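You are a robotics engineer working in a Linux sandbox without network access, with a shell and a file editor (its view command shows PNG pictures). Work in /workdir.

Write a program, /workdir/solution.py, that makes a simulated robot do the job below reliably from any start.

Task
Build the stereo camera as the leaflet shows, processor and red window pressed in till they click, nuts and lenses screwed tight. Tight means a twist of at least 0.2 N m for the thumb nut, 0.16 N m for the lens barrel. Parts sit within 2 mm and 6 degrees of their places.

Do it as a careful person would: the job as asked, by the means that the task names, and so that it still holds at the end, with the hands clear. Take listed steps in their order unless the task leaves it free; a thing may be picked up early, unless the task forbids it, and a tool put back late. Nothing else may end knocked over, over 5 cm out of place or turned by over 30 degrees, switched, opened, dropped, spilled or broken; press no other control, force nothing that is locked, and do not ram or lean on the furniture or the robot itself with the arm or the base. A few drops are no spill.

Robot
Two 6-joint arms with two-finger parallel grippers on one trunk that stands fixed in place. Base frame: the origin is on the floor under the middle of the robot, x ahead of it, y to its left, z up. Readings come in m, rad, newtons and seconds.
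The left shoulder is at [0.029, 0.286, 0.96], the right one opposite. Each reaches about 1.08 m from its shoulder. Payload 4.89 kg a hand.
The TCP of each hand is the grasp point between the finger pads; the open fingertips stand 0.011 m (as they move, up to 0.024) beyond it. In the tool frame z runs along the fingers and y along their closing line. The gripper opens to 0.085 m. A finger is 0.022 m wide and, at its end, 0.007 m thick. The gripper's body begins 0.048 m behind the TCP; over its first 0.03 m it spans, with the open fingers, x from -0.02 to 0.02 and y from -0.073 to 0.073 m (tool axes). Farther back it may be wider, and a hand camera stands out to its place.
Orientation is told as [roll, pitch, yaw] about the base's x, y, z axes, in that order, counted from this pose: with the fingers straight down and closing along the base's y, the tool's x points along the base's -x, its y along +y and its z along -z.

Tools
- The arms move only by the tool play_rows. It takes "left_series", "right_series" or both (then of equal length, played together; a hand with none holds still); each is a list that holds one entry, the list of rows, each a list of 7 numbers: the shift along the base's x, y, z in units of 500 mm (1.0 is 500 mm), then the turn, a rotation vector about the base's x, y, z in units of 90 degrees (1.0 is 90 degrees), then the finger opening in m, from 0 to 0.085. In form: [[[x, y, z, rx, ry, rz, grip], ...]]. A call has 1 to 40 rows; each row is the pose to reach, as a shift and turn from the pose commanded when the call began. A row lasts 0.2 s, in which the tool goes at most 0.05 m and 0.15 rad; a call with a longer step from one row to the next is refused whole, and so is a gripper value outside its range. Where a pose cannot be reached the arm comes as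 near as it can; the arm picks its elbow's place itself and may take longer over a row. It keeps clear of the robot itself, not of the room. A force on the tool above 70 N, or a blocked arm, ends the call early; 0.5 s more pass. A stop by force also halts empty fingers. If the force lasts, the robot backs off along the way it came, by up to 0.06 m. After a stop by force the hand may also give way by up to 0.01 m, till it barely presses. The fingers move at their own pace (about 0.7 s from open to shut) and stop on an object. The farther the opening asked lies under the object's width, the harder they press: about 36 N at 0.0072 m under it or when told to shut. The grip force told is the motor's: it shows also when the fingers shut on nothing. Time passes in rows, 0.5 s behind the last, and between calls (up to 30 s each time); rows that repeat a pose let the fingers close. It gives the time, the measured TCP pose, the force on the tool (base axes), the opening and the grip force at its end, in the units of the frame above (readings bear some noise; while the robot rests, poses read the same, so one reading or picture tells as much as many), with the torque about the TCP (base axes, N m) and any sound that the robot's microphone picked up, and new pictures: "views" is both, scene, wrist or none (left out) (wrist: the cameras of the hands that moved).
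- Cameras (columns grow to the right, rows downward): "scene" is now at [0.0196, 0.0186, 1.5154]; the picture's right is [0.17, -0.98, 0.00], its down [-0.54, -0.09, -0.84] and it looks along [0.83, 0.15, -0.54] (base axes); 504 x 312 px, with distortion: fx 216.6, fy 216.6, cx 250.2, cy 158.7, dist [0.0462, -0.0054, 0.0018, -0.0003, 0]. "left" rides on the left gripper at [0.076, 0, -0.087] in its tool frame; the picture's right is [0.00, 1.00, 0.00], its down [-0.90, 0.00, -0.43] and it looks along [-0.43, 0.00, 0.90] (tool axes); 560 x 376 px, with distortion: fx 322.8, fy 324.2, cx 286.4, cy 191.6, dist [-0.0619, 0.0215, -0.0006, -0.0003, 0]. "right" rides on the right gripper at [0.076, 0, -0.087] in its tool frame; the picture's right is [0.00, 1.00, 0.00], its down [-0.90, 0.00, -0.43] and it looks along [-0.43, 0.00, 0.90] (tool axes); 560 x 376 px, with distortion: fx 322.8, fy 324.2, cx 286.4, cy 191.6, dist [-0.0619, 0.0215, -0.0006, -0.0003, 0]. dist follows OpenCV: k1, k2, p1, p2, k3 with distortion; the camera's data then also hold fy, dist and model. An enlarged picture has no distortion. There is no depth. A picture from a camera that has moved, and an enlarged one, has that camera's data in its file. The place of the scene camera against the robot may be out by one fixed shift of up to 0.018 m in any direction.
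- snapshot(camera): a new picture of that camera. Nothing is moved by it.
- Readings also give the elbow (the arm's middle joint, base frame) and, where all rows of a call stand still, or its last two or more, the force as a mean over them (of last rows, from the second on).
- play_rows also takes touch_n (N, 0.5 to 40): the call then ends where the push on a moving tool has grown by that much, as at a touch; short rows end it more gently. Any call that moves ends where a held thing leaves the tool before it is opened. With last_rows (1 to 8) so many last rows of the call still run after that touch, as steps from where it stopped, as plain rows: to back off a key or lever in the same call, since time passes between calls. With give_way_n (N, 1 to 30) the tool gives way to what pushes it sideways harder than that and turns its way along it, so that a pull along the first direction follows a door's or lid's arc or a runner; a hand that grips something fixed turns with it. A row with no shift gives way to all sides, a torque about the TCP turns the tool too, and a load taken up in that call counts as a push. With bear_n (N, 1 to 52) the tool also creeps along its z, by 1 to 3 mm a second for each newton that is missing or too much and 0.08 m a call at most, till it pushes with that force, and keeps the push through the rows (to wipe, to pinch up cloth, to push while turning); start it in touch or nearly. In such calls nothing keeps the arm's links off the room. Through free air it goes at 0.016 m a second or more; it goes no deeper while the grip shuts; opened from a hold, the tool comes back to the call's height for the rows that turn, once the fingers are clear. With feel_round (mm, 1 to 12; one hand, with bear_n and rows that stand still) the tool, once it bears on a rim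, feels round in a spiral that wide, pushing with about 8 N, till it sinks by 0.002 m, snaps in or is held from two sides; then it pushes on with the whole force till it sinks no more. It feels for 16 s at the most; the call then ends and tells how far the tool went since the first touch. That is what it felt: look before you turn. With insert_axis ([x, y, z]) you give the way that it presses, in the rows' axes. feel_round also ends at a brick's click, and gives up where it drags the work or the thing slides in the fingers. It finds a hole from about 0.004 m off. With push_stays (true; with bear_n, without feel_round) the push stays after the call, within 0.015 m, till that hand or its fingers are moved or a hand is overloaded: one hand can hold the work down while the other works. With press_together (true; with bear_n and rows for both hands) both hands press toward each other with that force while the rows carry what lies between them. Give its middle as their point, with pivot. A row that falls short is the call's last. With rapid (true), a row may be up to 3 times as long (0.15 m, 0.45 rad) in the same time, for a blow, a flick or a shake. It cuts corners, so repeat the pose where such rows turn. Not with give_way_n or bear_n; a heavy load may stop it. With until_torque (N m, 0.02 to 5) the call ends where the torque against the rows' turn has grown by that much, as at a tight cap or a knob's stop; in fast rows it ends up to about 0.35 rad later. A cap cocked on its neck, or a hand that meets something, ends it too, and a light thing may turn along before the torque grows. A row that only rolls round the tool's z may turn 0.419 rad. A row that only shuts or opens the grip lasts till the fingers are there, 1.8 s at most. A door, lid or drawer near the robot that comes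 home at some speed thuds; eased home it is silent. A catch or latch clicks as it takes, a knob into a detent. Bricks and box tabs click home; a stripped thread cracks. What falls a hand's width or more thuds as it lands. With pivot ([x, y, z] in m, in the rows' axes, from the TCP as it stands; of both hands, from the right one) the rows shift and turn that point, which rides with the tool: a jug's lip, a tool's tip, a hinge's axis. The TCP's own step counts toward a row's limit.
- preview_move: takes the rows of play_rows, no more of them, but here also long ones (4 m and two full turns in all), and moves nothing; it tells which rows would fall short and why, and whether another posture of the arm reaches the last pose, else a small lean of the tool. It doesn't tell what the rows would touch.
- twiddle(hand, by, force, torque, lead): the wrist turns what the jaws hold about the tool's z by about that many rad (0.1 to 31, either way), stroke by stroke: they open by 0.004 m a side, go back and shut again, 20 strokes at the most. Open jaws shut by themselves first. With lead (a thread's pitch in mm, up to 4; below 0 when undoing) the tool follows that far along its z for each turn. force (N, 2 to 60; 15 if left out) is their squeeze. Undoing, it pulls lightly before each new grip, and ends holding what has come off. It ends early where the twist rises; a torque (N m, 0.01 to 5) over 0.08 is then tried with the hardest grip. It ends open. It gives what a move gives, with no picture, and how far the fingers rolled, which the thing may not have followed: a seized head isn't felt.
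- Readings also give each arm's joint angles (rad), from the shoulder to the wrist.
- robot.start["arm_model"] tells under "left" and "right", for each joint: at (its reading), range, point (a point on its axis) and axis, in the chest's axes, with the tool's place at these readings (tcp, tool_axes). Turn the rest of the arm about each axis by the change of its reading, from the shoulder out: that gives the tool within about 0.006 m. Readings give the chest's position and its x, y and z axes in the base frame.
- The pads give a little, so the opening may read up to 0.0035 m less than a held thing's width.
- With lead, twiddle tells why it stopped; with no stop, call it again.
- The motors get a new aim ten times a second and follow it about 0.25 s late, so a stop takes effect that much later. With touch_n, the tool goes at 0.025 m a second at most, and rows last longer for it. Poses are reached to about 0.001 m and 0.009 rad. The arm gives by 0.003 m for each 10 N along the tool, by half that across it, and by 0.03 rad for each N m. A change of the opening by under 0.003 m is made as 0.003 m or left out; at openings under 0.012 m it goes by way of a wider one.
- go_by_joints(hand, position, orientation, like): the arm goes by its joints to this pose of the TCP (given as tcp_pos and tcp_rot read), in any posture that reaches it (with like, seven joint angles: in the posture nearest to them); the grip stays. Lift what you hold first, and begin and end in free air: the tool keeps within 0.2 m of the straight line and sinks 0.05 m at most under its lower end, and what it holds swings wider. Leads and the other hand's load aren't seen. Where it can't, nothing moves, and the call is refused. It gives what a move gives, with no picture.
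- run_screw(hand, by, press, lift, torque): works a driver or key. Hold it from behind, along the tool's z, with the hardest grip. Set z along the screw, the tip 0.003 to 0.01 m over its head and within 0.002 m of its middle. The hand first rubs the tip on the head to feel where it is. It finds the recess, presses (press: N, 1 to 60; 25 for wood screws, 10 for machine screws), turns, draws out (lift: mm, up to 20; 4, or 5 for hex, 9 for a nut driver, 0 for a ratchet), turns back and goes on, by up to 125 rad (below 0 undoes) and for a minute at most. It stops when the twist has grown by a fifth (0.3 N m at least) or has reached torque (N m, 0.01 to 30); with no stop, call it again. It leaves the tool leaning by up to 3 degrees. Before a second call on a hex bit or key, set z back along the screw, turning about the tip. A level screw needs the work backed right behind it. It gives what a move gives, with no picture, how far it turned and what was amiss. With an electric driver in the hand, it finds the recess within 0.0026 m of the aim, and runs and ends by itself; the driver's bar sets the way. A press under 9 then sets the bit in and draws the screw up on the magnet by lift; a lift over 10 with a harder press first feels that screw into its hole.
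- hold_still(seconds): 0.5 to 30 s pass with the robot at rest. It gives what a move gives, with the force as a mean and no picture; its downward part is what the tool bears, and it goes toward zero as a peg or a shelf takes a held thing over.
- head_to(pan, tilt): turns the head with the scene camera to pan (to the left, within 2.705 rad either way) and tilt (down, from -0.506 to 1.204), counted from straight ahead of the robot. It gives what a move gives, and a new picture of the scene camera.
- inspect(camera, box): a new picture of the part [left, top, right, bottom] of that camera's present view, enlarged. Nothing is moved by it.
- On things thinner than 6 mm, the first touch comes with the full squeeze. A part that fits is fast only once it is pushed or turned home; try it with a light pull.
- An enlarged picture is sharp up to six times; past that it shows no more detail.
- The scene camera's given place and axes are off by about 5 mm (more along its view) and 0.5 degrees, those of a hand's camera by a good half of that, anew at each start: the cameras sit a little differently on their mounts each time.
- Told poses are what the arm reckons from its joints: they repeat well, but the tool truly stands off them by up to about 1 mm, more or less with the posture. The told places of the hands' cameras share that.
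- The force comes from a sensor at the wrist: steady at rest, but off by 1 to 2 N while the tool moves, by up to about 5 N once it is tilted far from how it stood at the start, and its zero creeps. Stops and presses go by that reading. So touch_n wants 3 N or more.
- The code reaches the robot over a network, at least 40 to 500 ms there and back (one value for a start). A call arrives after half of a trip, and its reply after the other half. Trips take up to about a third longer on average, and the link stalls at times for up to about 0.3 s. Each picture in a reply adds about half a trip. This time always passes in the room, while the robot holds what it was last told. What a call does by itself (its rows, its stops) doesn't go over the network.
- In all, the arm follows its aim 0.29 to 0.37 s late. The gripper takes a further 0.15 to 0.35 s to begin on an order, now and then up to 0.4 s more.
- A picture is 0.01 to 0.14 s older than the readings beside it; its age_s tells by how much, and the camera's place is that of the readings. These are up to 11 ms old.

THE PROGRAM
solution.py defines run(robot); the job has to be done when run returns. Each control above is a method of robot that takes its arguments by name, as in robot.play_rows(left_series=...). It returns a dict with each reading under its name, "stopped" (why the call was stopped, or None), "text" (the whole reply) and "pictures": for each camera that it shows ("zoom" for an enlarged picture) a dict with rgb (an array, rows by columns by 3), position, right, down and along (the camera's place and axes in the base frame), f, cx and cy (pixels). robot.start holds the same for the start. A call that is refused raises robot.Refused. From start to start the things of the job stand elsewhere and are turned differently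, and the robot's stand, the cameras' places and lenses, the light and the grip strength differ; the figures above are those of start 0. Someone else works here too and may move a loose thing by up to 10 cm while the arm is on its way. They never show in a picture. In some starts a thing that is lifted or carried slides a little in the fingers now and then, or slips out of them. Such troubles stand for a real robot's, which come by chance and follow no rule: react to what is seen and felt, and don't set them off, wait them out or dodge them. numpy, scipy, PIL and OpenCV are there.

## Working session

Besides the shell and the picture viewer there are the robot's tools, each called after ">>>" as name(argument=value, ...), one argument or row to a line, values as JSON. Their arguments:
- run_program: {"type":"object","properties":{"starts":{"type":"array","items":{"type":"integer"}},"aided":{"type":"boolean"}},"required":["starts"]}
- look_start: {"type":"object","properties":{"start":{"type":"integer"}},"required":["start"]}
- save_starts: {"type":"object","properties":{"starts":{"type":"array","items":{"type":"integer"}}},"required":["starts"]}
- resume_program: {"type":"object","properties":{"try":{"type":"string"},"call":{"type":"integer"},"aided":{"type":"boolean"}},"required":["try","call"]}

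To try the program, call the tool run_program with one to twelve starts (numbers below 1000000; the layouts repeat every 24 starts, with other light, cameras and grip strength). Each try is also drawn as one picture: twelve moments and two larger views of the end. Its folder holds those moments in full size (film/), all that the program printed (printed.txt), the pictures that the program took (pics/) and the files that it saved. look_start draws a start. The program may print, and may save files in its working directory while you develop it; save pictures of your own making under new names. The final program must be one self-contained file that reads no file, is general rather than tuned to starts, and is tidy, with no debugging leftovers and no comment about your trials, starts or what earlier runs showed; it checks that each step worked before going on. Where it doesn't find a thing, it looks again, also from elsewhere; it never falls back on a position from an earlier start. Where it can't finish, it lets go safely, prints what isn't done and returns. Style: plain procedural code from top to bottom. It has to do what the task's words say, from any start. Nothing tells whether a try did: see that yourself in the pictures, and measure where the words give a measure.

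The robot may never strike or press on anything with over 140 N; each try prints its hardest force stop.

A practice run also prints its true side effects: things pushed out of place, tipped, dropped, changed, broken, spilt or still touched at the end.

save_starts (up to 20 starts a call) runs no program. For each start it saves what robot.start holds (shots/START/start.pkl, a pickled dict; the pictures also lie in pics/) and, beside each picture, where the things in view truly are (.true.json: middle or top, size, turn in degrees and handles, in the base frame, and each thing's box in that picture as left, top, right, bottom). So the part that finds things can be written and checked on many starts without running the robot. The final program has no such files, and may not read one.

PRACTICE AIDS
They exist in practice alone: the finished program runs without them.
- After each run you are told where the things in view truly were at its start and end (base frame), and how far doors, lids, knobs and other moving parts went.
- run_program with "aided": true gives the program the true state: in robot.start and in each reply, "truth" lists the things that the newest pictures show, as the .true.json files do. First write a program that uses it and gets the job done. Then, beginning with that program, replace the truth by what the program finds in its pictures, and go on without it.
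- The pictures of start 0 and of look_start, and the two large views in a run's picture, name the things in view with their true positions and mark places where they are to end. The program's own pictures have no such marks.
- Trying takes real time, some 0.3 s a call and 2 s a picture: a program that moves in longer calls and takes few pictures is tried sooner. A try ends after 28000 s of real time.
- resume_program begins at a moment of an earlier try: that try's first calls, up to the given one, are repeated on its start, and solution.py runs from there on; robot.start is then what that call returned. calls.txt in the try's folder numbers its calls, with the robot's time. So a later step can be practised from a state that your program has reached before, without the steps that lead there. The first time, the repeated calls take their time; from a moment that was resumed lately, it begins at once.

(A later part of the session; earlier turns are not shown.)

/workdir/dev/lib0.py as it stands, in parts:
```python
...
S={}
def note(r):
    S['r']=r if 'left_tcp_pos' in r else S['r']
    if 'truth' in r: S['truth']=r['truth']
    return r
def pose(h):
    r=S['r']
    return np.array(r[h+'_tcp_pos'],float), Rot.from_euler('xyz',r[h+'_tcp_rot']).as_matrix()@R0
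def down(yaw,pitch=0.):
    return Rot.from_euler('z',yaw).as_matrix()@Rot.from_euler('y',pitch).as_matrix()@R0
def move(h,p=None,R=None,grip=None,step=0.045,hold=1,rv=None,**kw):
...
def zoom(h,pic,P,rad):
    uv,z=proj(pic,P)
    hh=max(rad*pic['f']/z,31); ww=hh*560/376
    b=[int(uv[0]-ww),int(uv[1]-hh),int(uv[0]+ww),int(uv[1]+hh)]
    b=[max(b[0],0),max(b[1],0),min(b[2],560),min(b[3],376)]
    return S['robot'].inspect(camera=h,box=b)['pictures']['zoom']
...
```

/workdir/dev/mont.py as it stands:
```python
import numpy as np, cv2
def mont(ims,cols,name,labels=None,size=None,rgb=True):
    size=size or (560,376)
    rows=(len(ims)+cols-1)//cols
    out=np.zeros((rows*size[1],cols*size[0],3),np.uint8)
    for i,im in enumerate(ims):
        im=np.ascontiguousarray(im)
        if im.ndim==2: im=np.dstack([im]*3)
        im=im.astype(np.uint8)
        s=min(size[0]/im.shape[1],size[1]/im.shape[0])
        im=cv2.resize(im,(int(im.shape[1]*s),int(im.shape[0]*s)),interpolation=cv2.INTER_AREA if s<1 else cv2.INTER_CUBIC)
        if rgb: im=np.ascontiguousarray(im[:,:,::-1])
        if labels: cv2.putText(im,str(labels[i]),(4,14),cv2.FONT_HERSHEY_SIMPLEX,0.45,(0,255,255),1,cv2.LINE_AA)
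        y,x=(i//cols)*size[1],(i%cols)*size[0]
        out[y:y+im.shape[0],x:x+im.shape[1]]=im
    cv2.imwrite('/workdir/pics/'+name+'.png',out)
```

View /workdir/pics/m1.png

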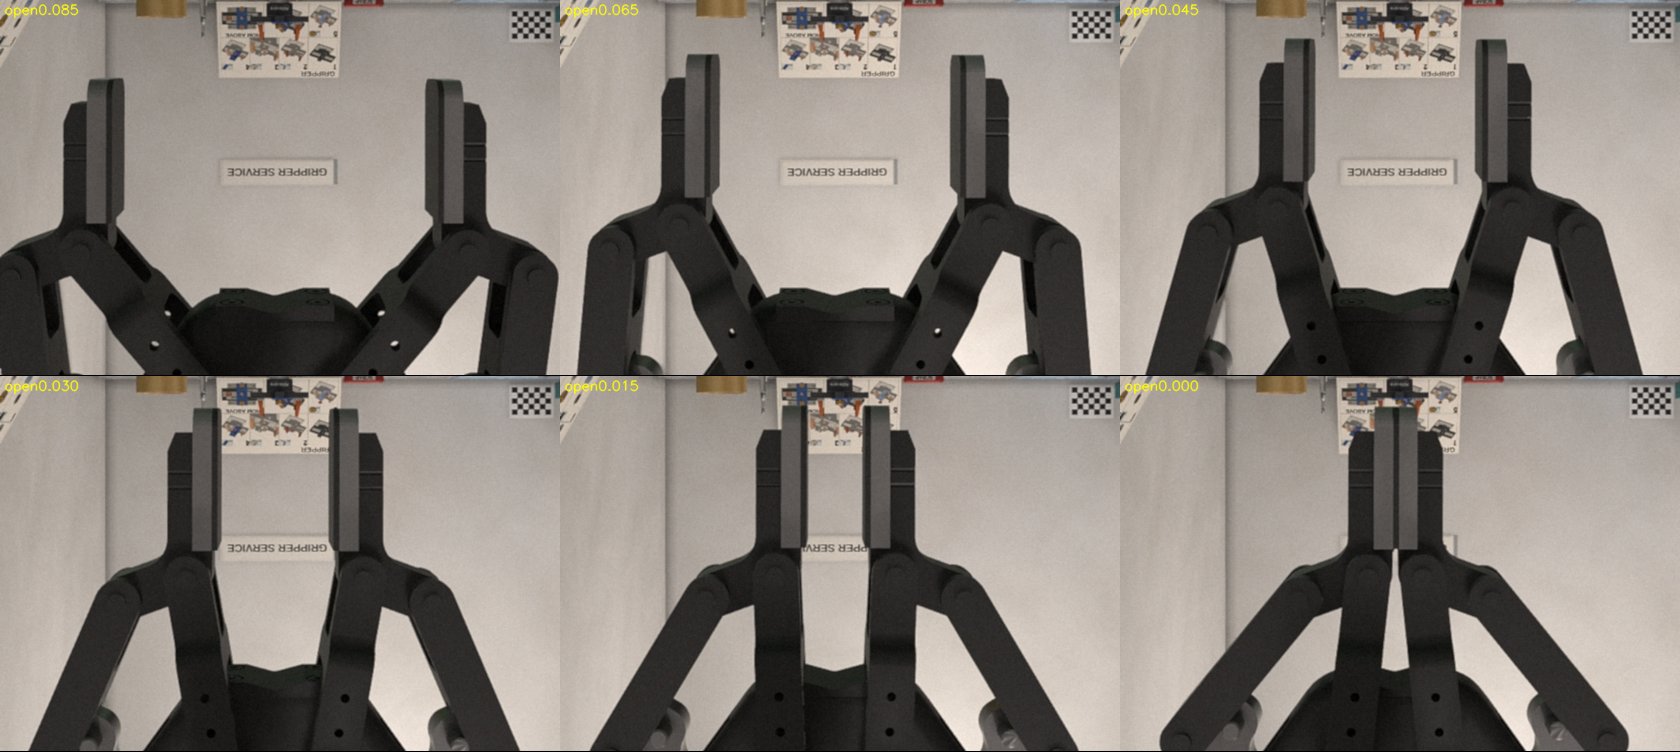

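View /workdir/pics/m2.png

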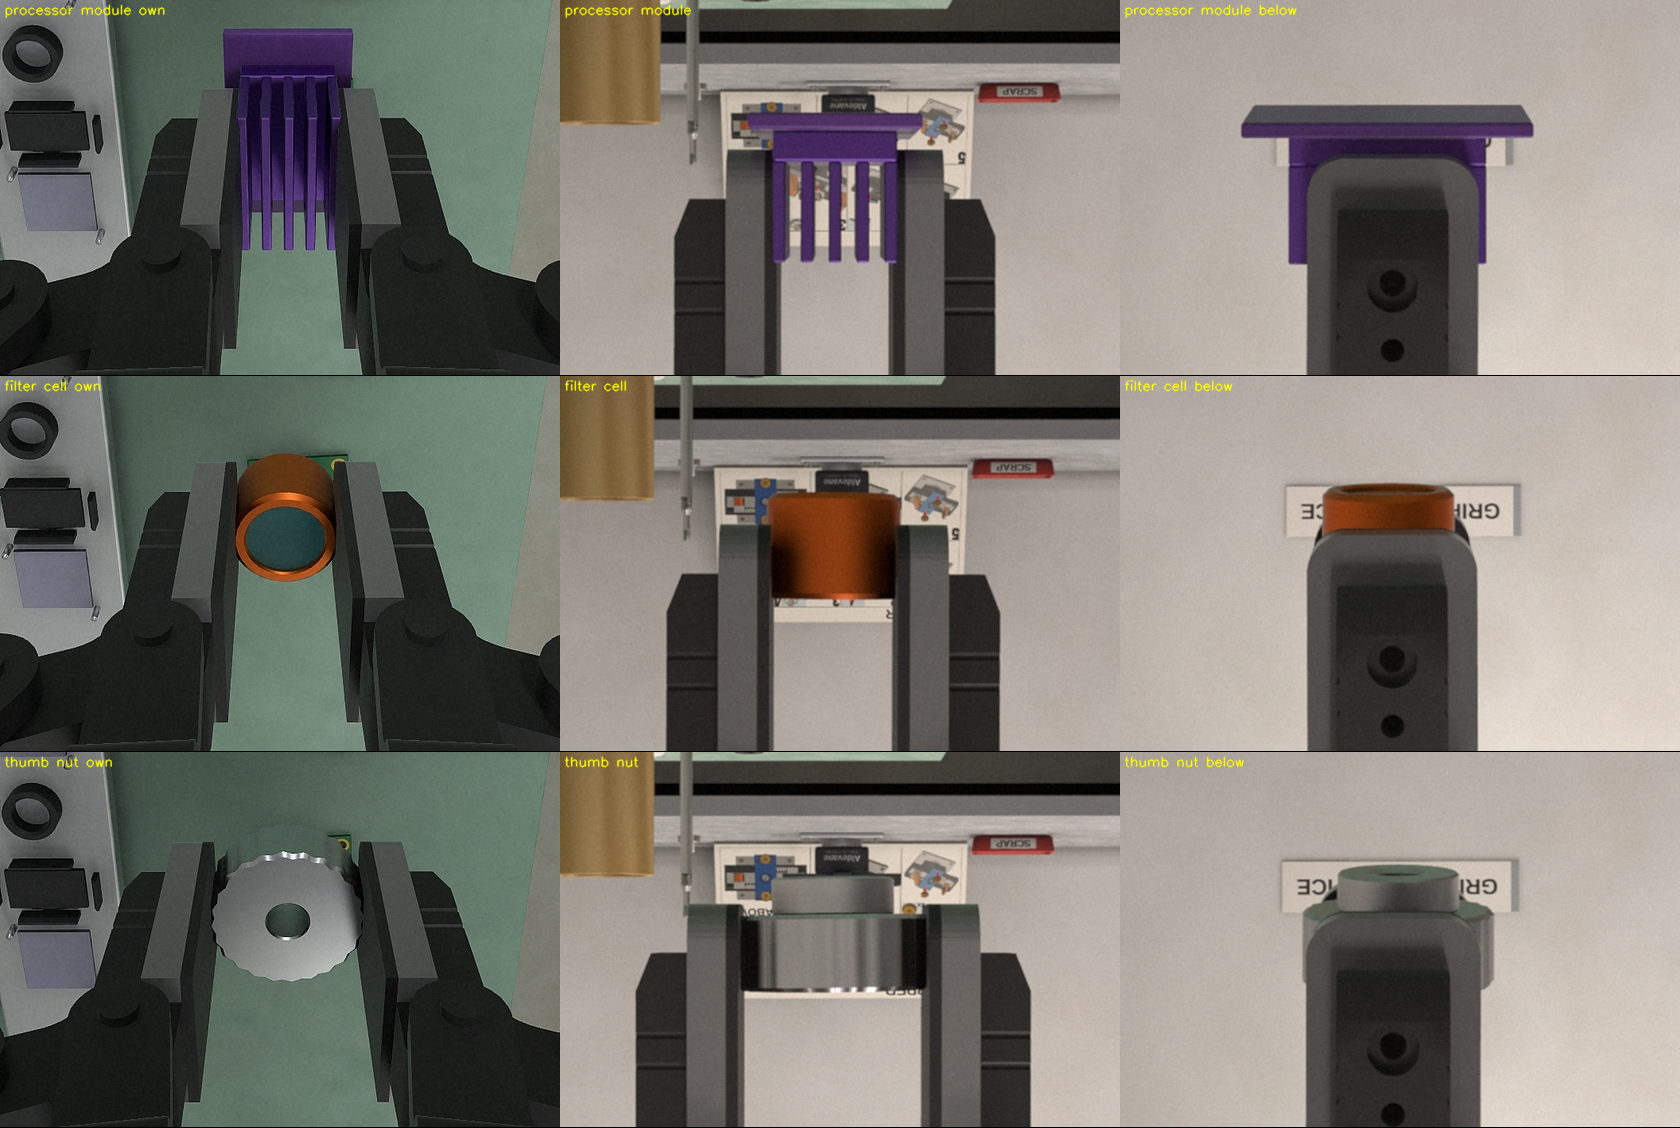

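View /workdir/pics/m3.png

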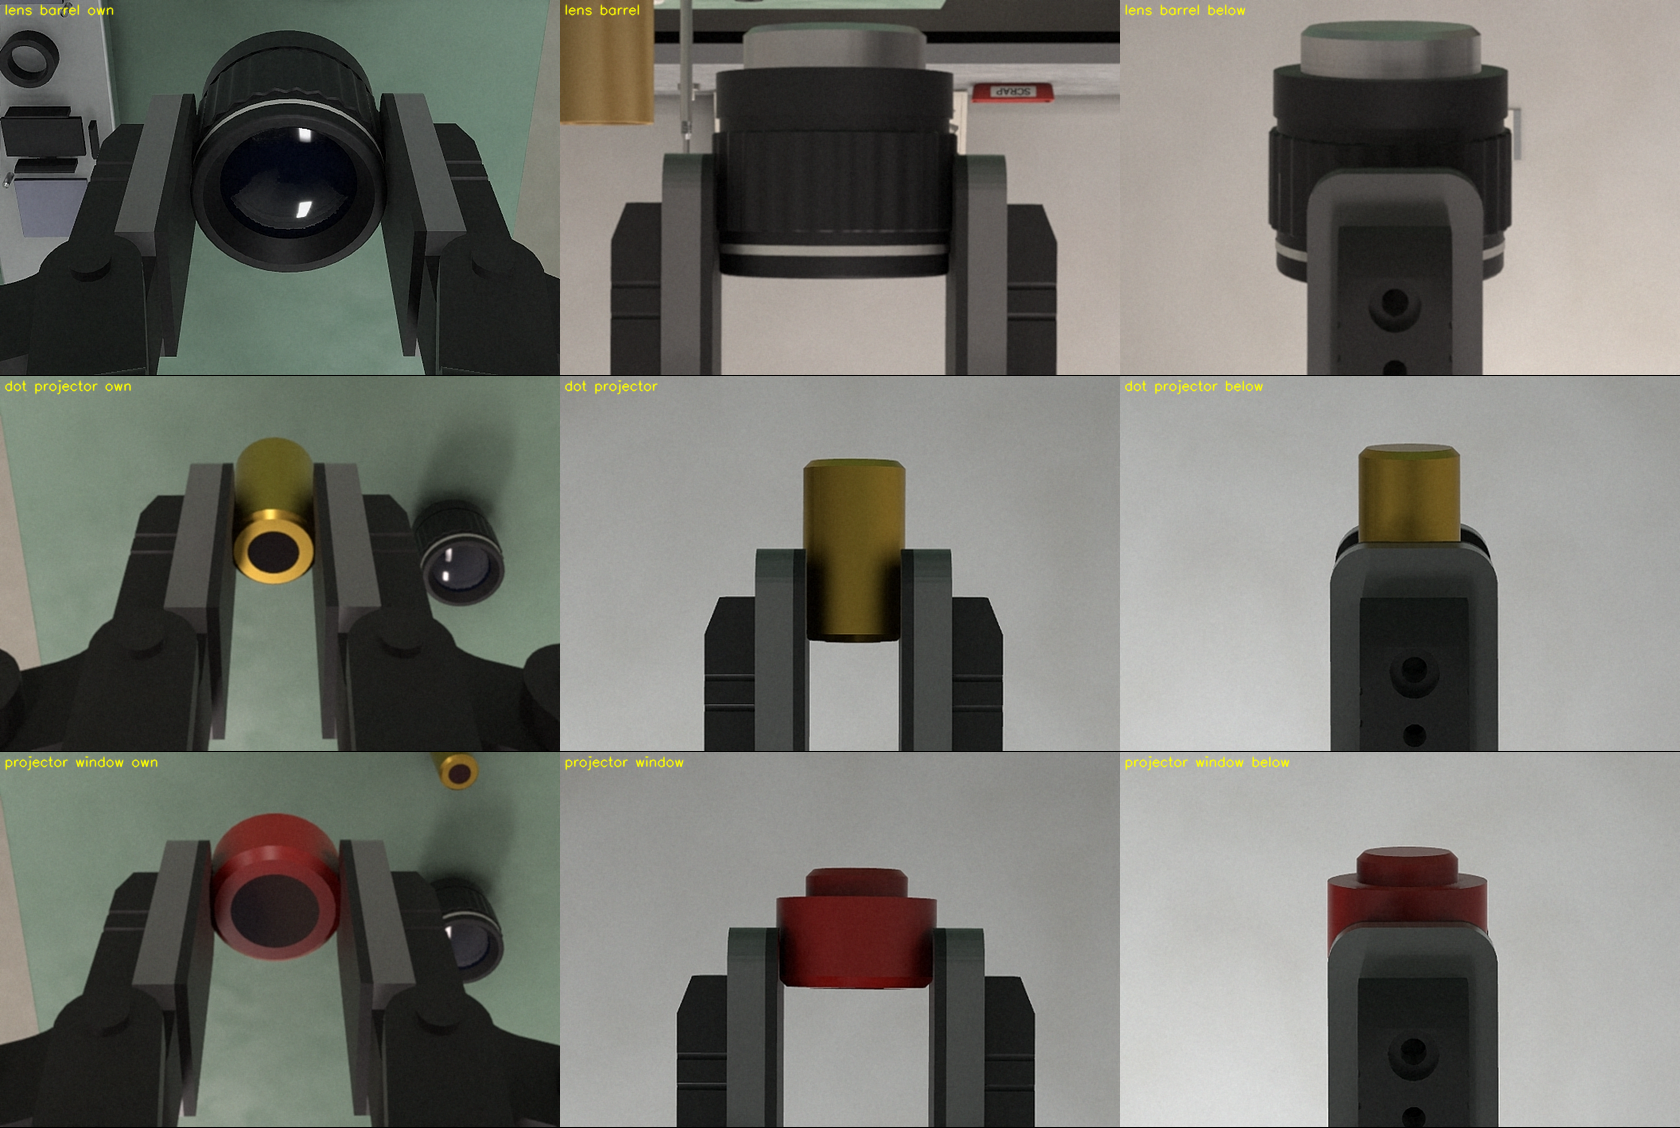

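```bash
cd /workdir; cat > dev/ortho.py <<'E'
import numpy as np, cv2
def ortho(pic,centre,yaw,z,w,h,res=0.1,grid=5):
    xs=np.arange(-w/2,w/2,res); ys=np.arange(h/2,-h/2,-res)
    X,Y=np.meshgrid(xs,ys)
    c,s=np.cos(yaw),np.sin(yaw)
    P=np.stack([centre[0]+(c*X-s*Y)/1000,centre[1]+(s*X+c*Y)/1000,np.full_like(X,z)],-1)
    q=P-pic['position']; zz=q@pic['along']
    u=pic['cx']+pic['f']*(q@pic['right'])/zz; v=pic['cy']+pic['f']*(q@pic['down'])/zz
    im=cv2.remap(pic['rgb'],u.astype('f4'),v.astype('f4'),cv2.INTER_CUBIC)
    im=(255*(im/255.)**0.65).astype(np.uint8)
    for g in np.arange(-200,200,grid):
        i=int(round((g+w/2)/res)); j=int(round((h/2-g)/res))
        if 0<=i<im.shape[1]: im[::3,i]=(255,255,0) if g else (255,0,0)
        if 0<=j<im.shape[0]: im[j,::3]=(255,255,0) if g else (255,0,0)
    return im
E
python3 - <<'E'
import sys; sys.path.insert(0,'dev')
from mont import *; from ortho import *
import pickle
L=pickle.load(open('runs/005_start3/log.pkl','rb'))
ims=[ortho(L[i]['zoom'],L[i]['P'],-np.pi/2,0.75,84,70,0.1) for i in (0,1,2,3,7,6)]
mont(ims,2,'m1',size=(840,700))
E
```

```text
(no output)
```

View /workdir/pics/m1.png

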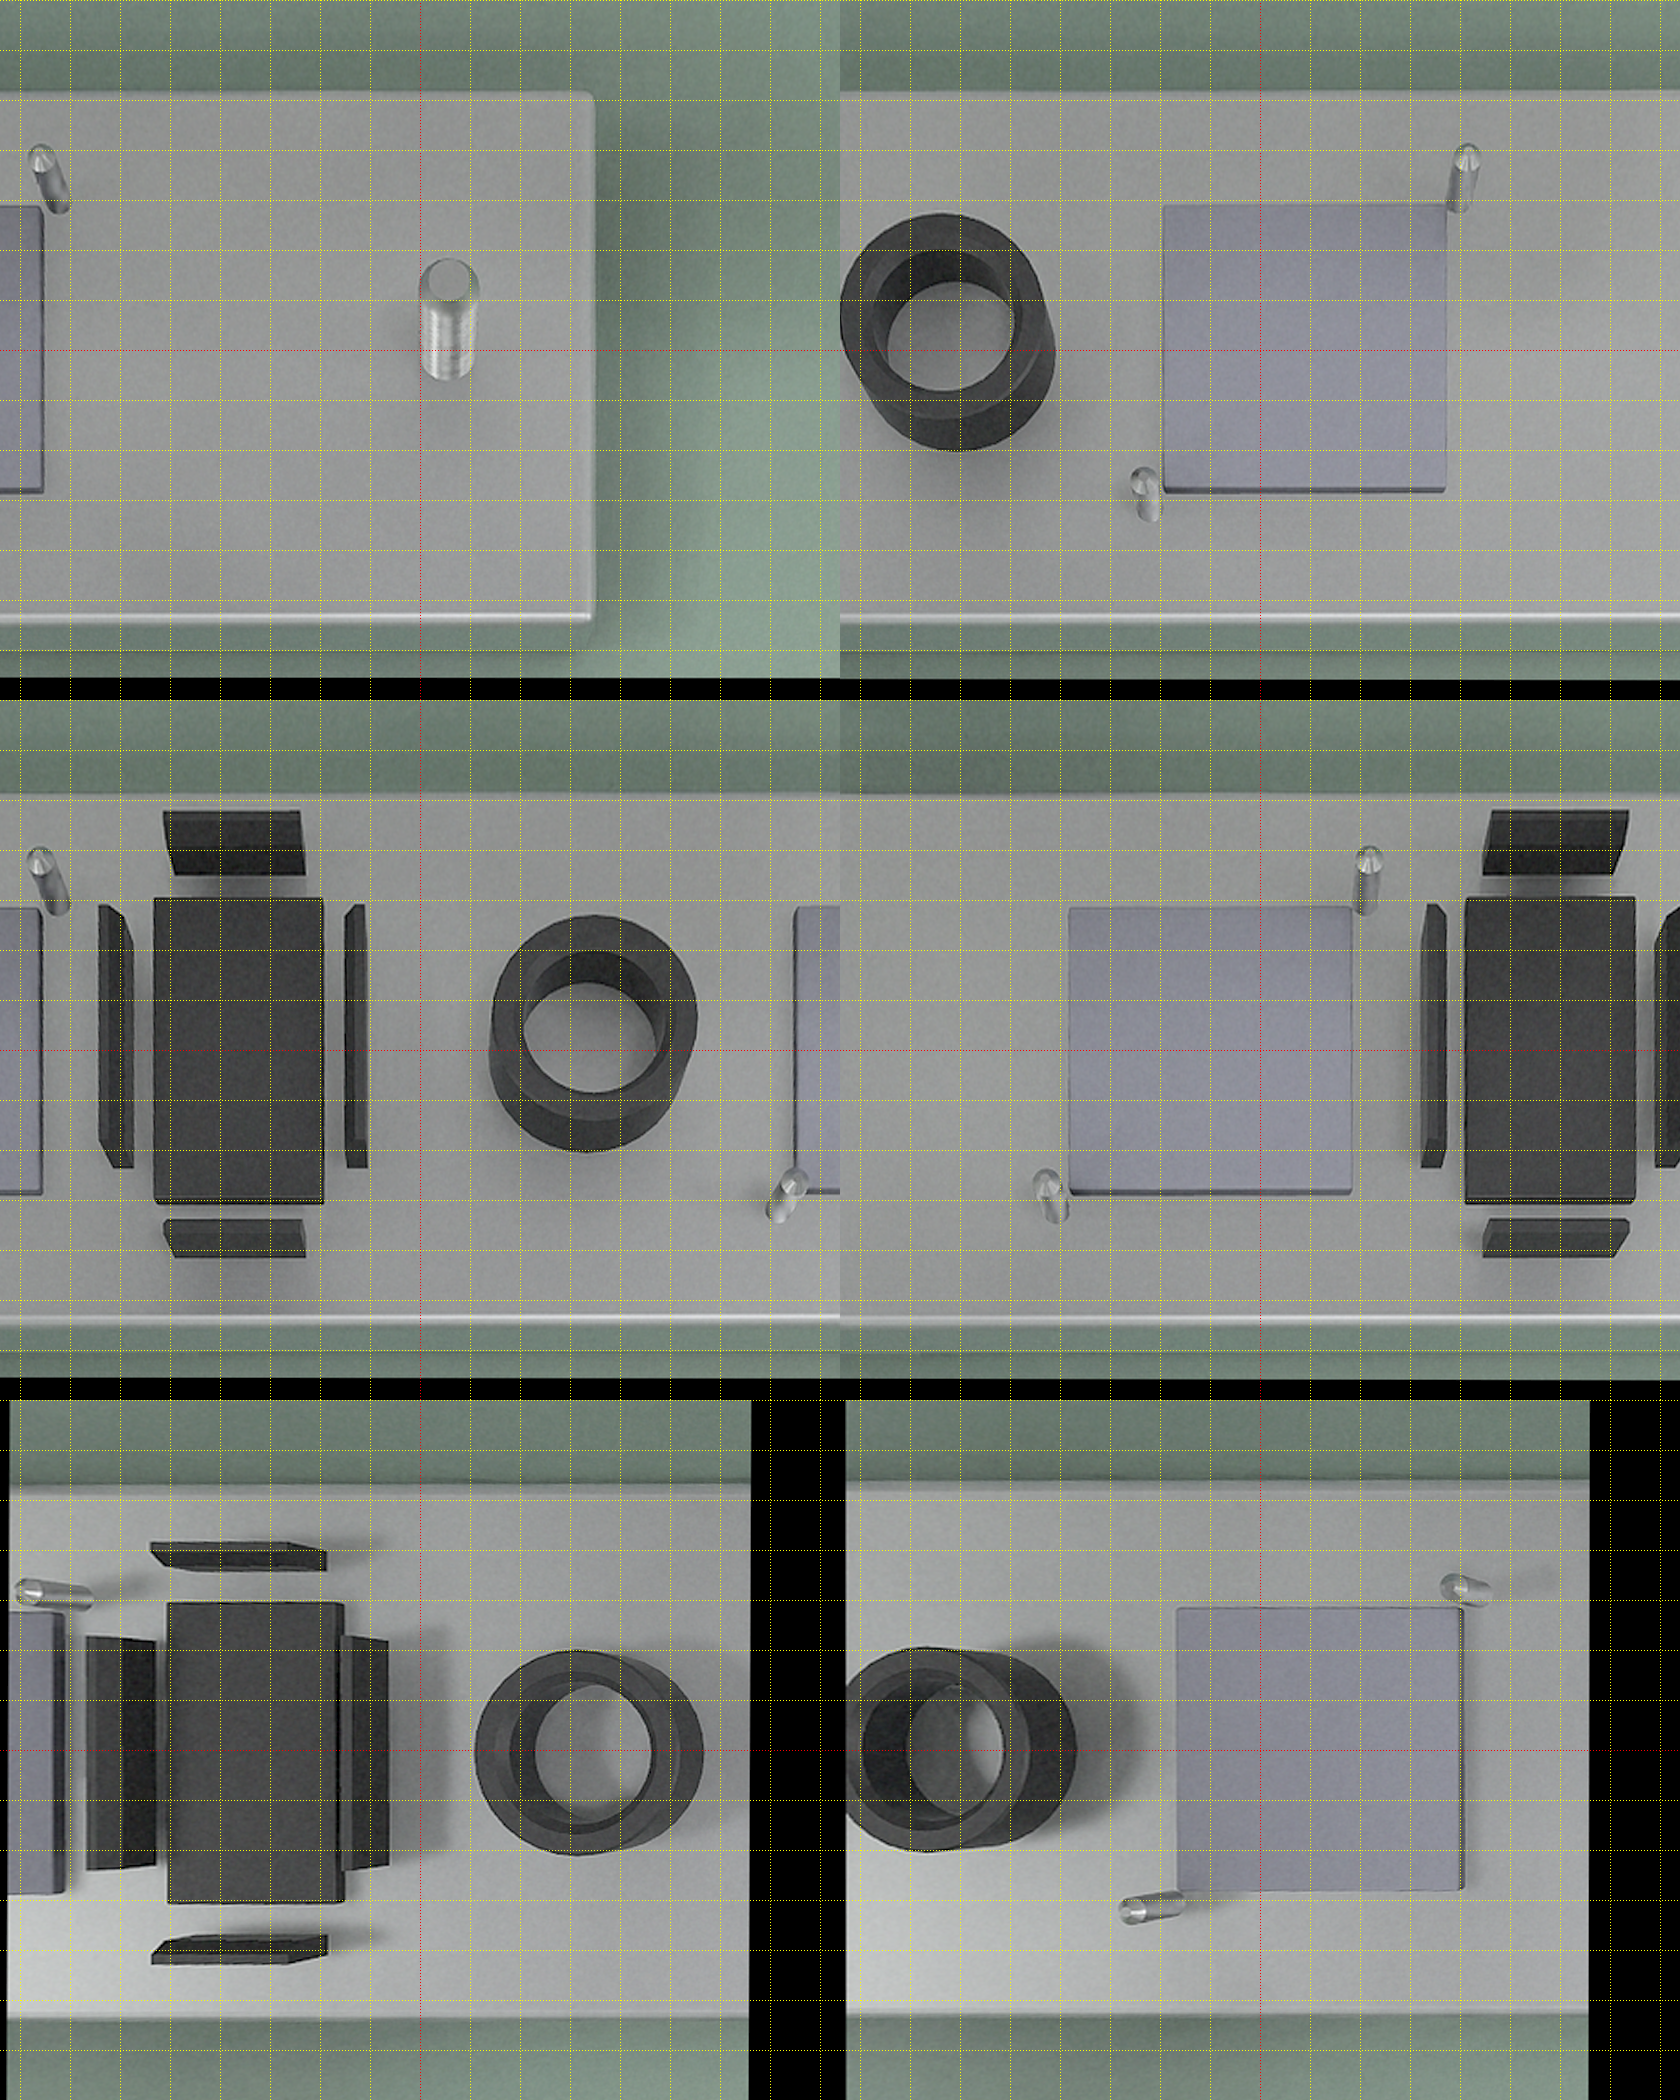

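```bash
cd /workdir; cat > dev/e3.py <<'E'
def run(robot):
    S['robot']=robot; note(robot.start)
    truth=robot.start['truth']
    log=[]
    T={}
    for t in truth: T.setdefault(t['name'],[]).append(t)
    p=np.array(T['back plate'][0]['centre'])
    def rec(name,h,z,pic=None):
        log.append(dict(name=name,hand=h,zoom=z,pic=pic,pose=pose(h),open=S['r'][h+'_opening'],truth=truth,joints=S['r'][h+'_joint angles']))
    for h,sg in (('left',1),('right',-1)):
        o='left' if h=='right' else 'right'
        move(o,[0.5,-sg*0.45,1.0],down(0))
        r=move(h,[0.68,sg*0.3,1.0],down(0),views='wrist'); rec('survey',h,None,r['pictures'][h])
        for b in ([85,222,245,330],[330,222,490,330]):
            rec('finger',h,robot.inspect(camera=h,box=b)['pictures']['zoom'])
        for g in (0.06,0.04,0.02):
            move(h,grip=g,hold=5)
            b={0.06:[136,170,436,371],0.04:[176,190,396,338],0.02:[196,195,376,316]}[g]
            rec('finger',h,robot.inspect(camera=h,box=b)['pictures']['zoom'])
        move(h,grip=0.085)
        if np.hypot(p[0]-0.06,p[1]-sg*0.42)>0.915: continue
        for yaw,dz,tilt,tax in ((0,0.07,0,0),(0,0.12,0,0),(1.2,0.07,0,0),(2.4,0.07,0,0),(1.2,0.07,-0.35,1),(0,0.07,-0.35,1),(-1.2,0.07,-0.35,1),(-1.2,0.07,0,0),(-2.4,0.07,0,0),(-1.2,0.08,0.3,0),(0,0.08,-0.3,0)):
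            R=Rot.from_rotvec(np.eye(3)[tax]*tilt).as_matrix()@down(yaw)
            r=move(h,p-R[:,2]*dz,R,views='wrist',hold=2); pic=r['pictures'][h]
            rec('plate',h,zoom(h,pic,p,0.05),pic)
    pickle.dump(log,open('log.pkl','wb'))
E
cat dev/lib0.py dev/e3.py > solution.py
```

```text
(no output)
```

>>> run_program(
  starts=[3,5,6,8],
  aided=true,
)

```text
start 3: the program ran to its end; ended at 78 s after 44 calls; force stops 0; side effects: none; picture: runs/007_start3/film.png
truly, at the start (base frame, m): back plate middle [0.795, 0.145, 0.752], turned -90.0 degrees; sensor board middle [0.677, 0.44, 0.747], turned 17.0 degrees; filter cell middle [0.989, 0.306, 0.747], turned -62.0 degrees; sensor board middle [0.691, 0.167, 0.747], turned 3.0 degrees; filter cell middle [0.711, 0.027, 0.747], turned -72.0 degrees; dot projector middle [0.765, -0.109, 0.752], turned -92.0 degrees; front cover middle [0.949, 0.121, 0.757], turned 91.0 degrees; processor module middle [0.859, 0.23, 0.749], turned -12.0 degrees; thumb nut middle [0.763, 0.432, 0.747], turned -146.0 degrees; thumb nut middle [0.679, 0.088, 0.747], turned -37.0 degrees; projector window middle [0.877, -0.073, 0.748], turned -173.0 degrees; lens barrel middle [0.747, 0.506, 0.756], turned 140.0 degrees; lens barrel middle [0.771, -0.179, 0.756], turned 130.0 degrees
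truly, at the end (base frame, m): back plate middle [0.795, 0.145, 0.752], turned -90.0 degrees; sensor board middle [0.677, 0.44, 0.747], turned 17.0 degrees; sensor board middle [0.691, 0.167, 0.747], turned 3.0 degrees; filter cell middle [0.711, 0.027, 0.747], turned -72.0 degrees; dot projector middle [0.765, -0.109, 0.752], turned -92.0 degrees; front cover middle [0.949, 0.121, 0.757], turned 91.0 degrees; processor module middle [0.859, 0.23, 0.749], turned -12.0 degrees; thumb nut middle [0.763, 0.432, 0.747], turned -146.0 degrees; thumb nut middle [0.679, 0.088, 0.747], turned -37.0 degrees; projector window middle [0.877, -0.073, 0.748], turned -173.0 degrees; lens barrel middle [0.747, 0.506, 0.756], turned 140.0 degrees; lens barrel middle [0.771, -0.179, 0.756], turned 130.0 degrees

start 5: the program ran to its end; ended at 88 s after 66 calls; force stops 0; side effects: none; picture: runs/007_start5/film.png
truly, at the start (base frame, m): back plate middle [0.819, 0.032, 0.752], turned 104.0 degrees; sensor board middle [0.775, 0.216, 0.747], turned -73.0 degrees; filter cell middle [0.716, 0.177, 0.747], turned -149.0 degrees; sensor board middle [0.661, 0.078, 0.747], turned -149.0 degrees; filter cell middle [0.698, -0.11, 0.747], turned -167.0 degrees; dot projector middle [0.705, -0.238, 0.752], turned -163.0 degrees; front cover middle [0.951, 0.183, 0.757], turned -102.0 degrees; processor module middle [0.659, 0.164, 0.749], turned 31.0 degrees; thumb nut middle [0.647, 0.236, 0.747], turned -47.0 degrees; thumb nut middle [0.801, -0.259, 0.747], turned -161.0 degrees; projector window middle [0.653, -0.035, 0.748], turned 174.0 degrees; lens barrel middle [0.83, 0.372, 0.756], turned 98.0 degrees; lens barrel middle [0.837, -0.169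, 0.756], turned -30.0 degrees
truly, at the end (base frame, m): back plate middle [0.819, 0.032, 0.752], turned 104.0 degrees; sensor board middle [0.775, 0.216, 0.747], turned -73.0 degrees; sensor board middle [0.661, 0.078, 0.747], turned -149.0 degrees; filter cell middle [0.698, -0.11, 0.747], turned -167.0 degrees; front cover middle [0.951, 0.183, 0.757], turned -102.0 degrees; processor module middle [0.659, 0.164, 0.749], turned 31.0 degrees; thumb nut middle [0.647, 0.236, 0.747], turned -47.0 degrees; thumb nut middle [0.801, -0.259, 0.747], turned -161.0 degrees; projector window middle [0.653, -0.035, 0.748], turned 174.0 degrees; lens barrel middle [0.83, 0.372, 0.756], turned 98.0 degrees; lens barrel middle [0.837, -0.169, 0.756], turned -30.0 degrees; leaflet middle [1.13, 0.058, 0.873], turned -86.0 degrees; wooden sleeve middle [0.815, 0.645, 0.808], turned -90.0 degrees

start 6: the program ran to its end; ended at 88 s after 66 calls; force stops 0; side effects: none; picture: runs/007_start6/film.png
truly, at the start (base frame, m): back plate middle [0.783, 0.018, 0.752], turned -88.0 degrees; sensor board middle [0.651, 0.042, 0.747], turned 81.0 degrees; filter cell middle [0.679, -0.034, 0.747], turned 136.0 degrees; sensor board middle [0.905, -0.154, 0.747], turned -175.0 degrees; filter cell middle [0.64, -0.336, 0.747], turned -24.0 degrees; dot projector middle [0.902, -0.246, 0.752], turned 157.0 degrees; front cover middle [0.924, 0.094, 0.757], turned 102.0 degrees; processor module middle [0.661, 0.202, 0.749], turned 20.0 degrees; thumb nut middle [0.783, 0.342, 0.747], turned 54.0 degrees; thumb nut middle [0.683, -0.246, 0.747], turned 68.0 degrees; projector window middle [0.651, -0.156, 0.748], turned 137.0 degrees; lens barrel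 middle [0.916, 0.268, 0.756], turned -84.0 degrees; lens barrel middle [0.748, -0.191, 0.756], turned -23.0 degrees
truly, at the end (base frame, m): back plate middle [0.783, 0.018, 0.752], turned -88.0 degrees; sensor board middle [0.651, 0.042, 0.747], turned 81.0 degrees; filter cell middle [0.679, -0.034, 0.747], turned 136.0 degrees; sensor board middle [0.905, -0.154, 0.747], turned -175.0 degrees; dot projector middle [0.902, -0.246, 0.752], turned 157.0 degrees; front cover middle [0.924, 0.094, 0.757], turned 102.0 degrees; processor module middle [0.661, 0.202, 0.749], turned 20.0 degrees; thumb nut middle [0.783, 0.342, 0.747], turned 54.0 degrees; lens barrel middle [0.916, 0.268, 0.756], turned -84.0 degrees; lens barrel middle [0.748, -0.191, 0.756], turned -23.0 degrees; leaflet middle [1.134, 0.068, 0.873], turned -90.0 degrees

start 8: the program ran to its end; ended at 116 s after 66 calls; force stops 0; side effects: none; picture: runs/007_start8/film.png
truly, at the start (base frame, m): back plate middle [0.792, 0.06, 0.752], turned 88.0 degrees; sensor board middle [0.796, 0.305, 0.747], turned 91.0 degrees; filter cell middle [0.782, 0.248, 0.747], turned -80.0 degrees; sensor board middle [0.712, 0.049, 0.747], turned -76.0 degrees; filter cell middle [0.932, -0.122, 0.747], turned 160.0 degrees; dot projector middle [0.761, -0.113, 0.752], turned -24.0 degrees; front cover middle [0.965, 0.091, 0.757], turned -69.0 degrees; processor module middle [0.897, 0.28, 0.749], turned 116.0 degrees; thumb nut middle [0.86, 0.164, 0.747], turned 69.0 degrees; thumb nut middle [0.873, -0.124, 0.747], turned -145.0 degrees; projector window middle [0.818, -0.293, 0.748], turned 47.0 degrees; lens barrel middle [0.77, 0.416, 0.756], turned 31.0 degrees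; lens barrel middle [0.714, -0.063, 0.756], turned 150.0 degrees
truly, at the end (base frame, m): back plate middle [0.792, 0.06, 0.752], turned 88.0 degrees; sensor board middle [0.796, 0.305, 0.747], turned 91.0 degrees; sensor board middle [0.712, 0.049, 0.747], turned -76.0 degrees; filter cell middle [0.932, -0.122, 0.747], turned 160.0 degrees; dot projector middle [0.761, -0.113, 0.752], turned -24.0 degrees; front cover middle [0.965, 0.091, 0.757], turned -69.0 degrees; processor module middle [0.897, 0.28, 0.749], turned 116.0 degrees; thumb nut middle [0.86, 0.164, 0.747], turned 69.0 degrees; thumb nut middle [0.873, -0.124, 0.747], turned -145.0 degrees; lens barrel middle [0.77, 0.416, 0.756], turned 31.0 degrees; lens barrel middle [0.714, -0.063, 0.756], turned 150.0 degrees; leaflet middle [1.187, -0.057, 0.873], turned -85.0 degrees
```

```bash
cd /workdir; ls runs; python3 - <<'E'
import sys; sys.path.insert(0,'dev')
from mont import *
import pickle,glob
ims=[]
for d in sorted(glob.glob('runs/*'))[-4:]:
    L=pickle.load(open(d+'/log.pkl','rb'))
    F=[l for l in L if l['name']=='finger']
    ims+=[F[i]['zoom']['rgb'] for i in (0,3,9)]
mont(ims,3,'m1')
E
```

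```text
002_start1
003_start2
004_start2
005_start3
006_start3
007_start3
007_start5
007_start6
007_start8
```

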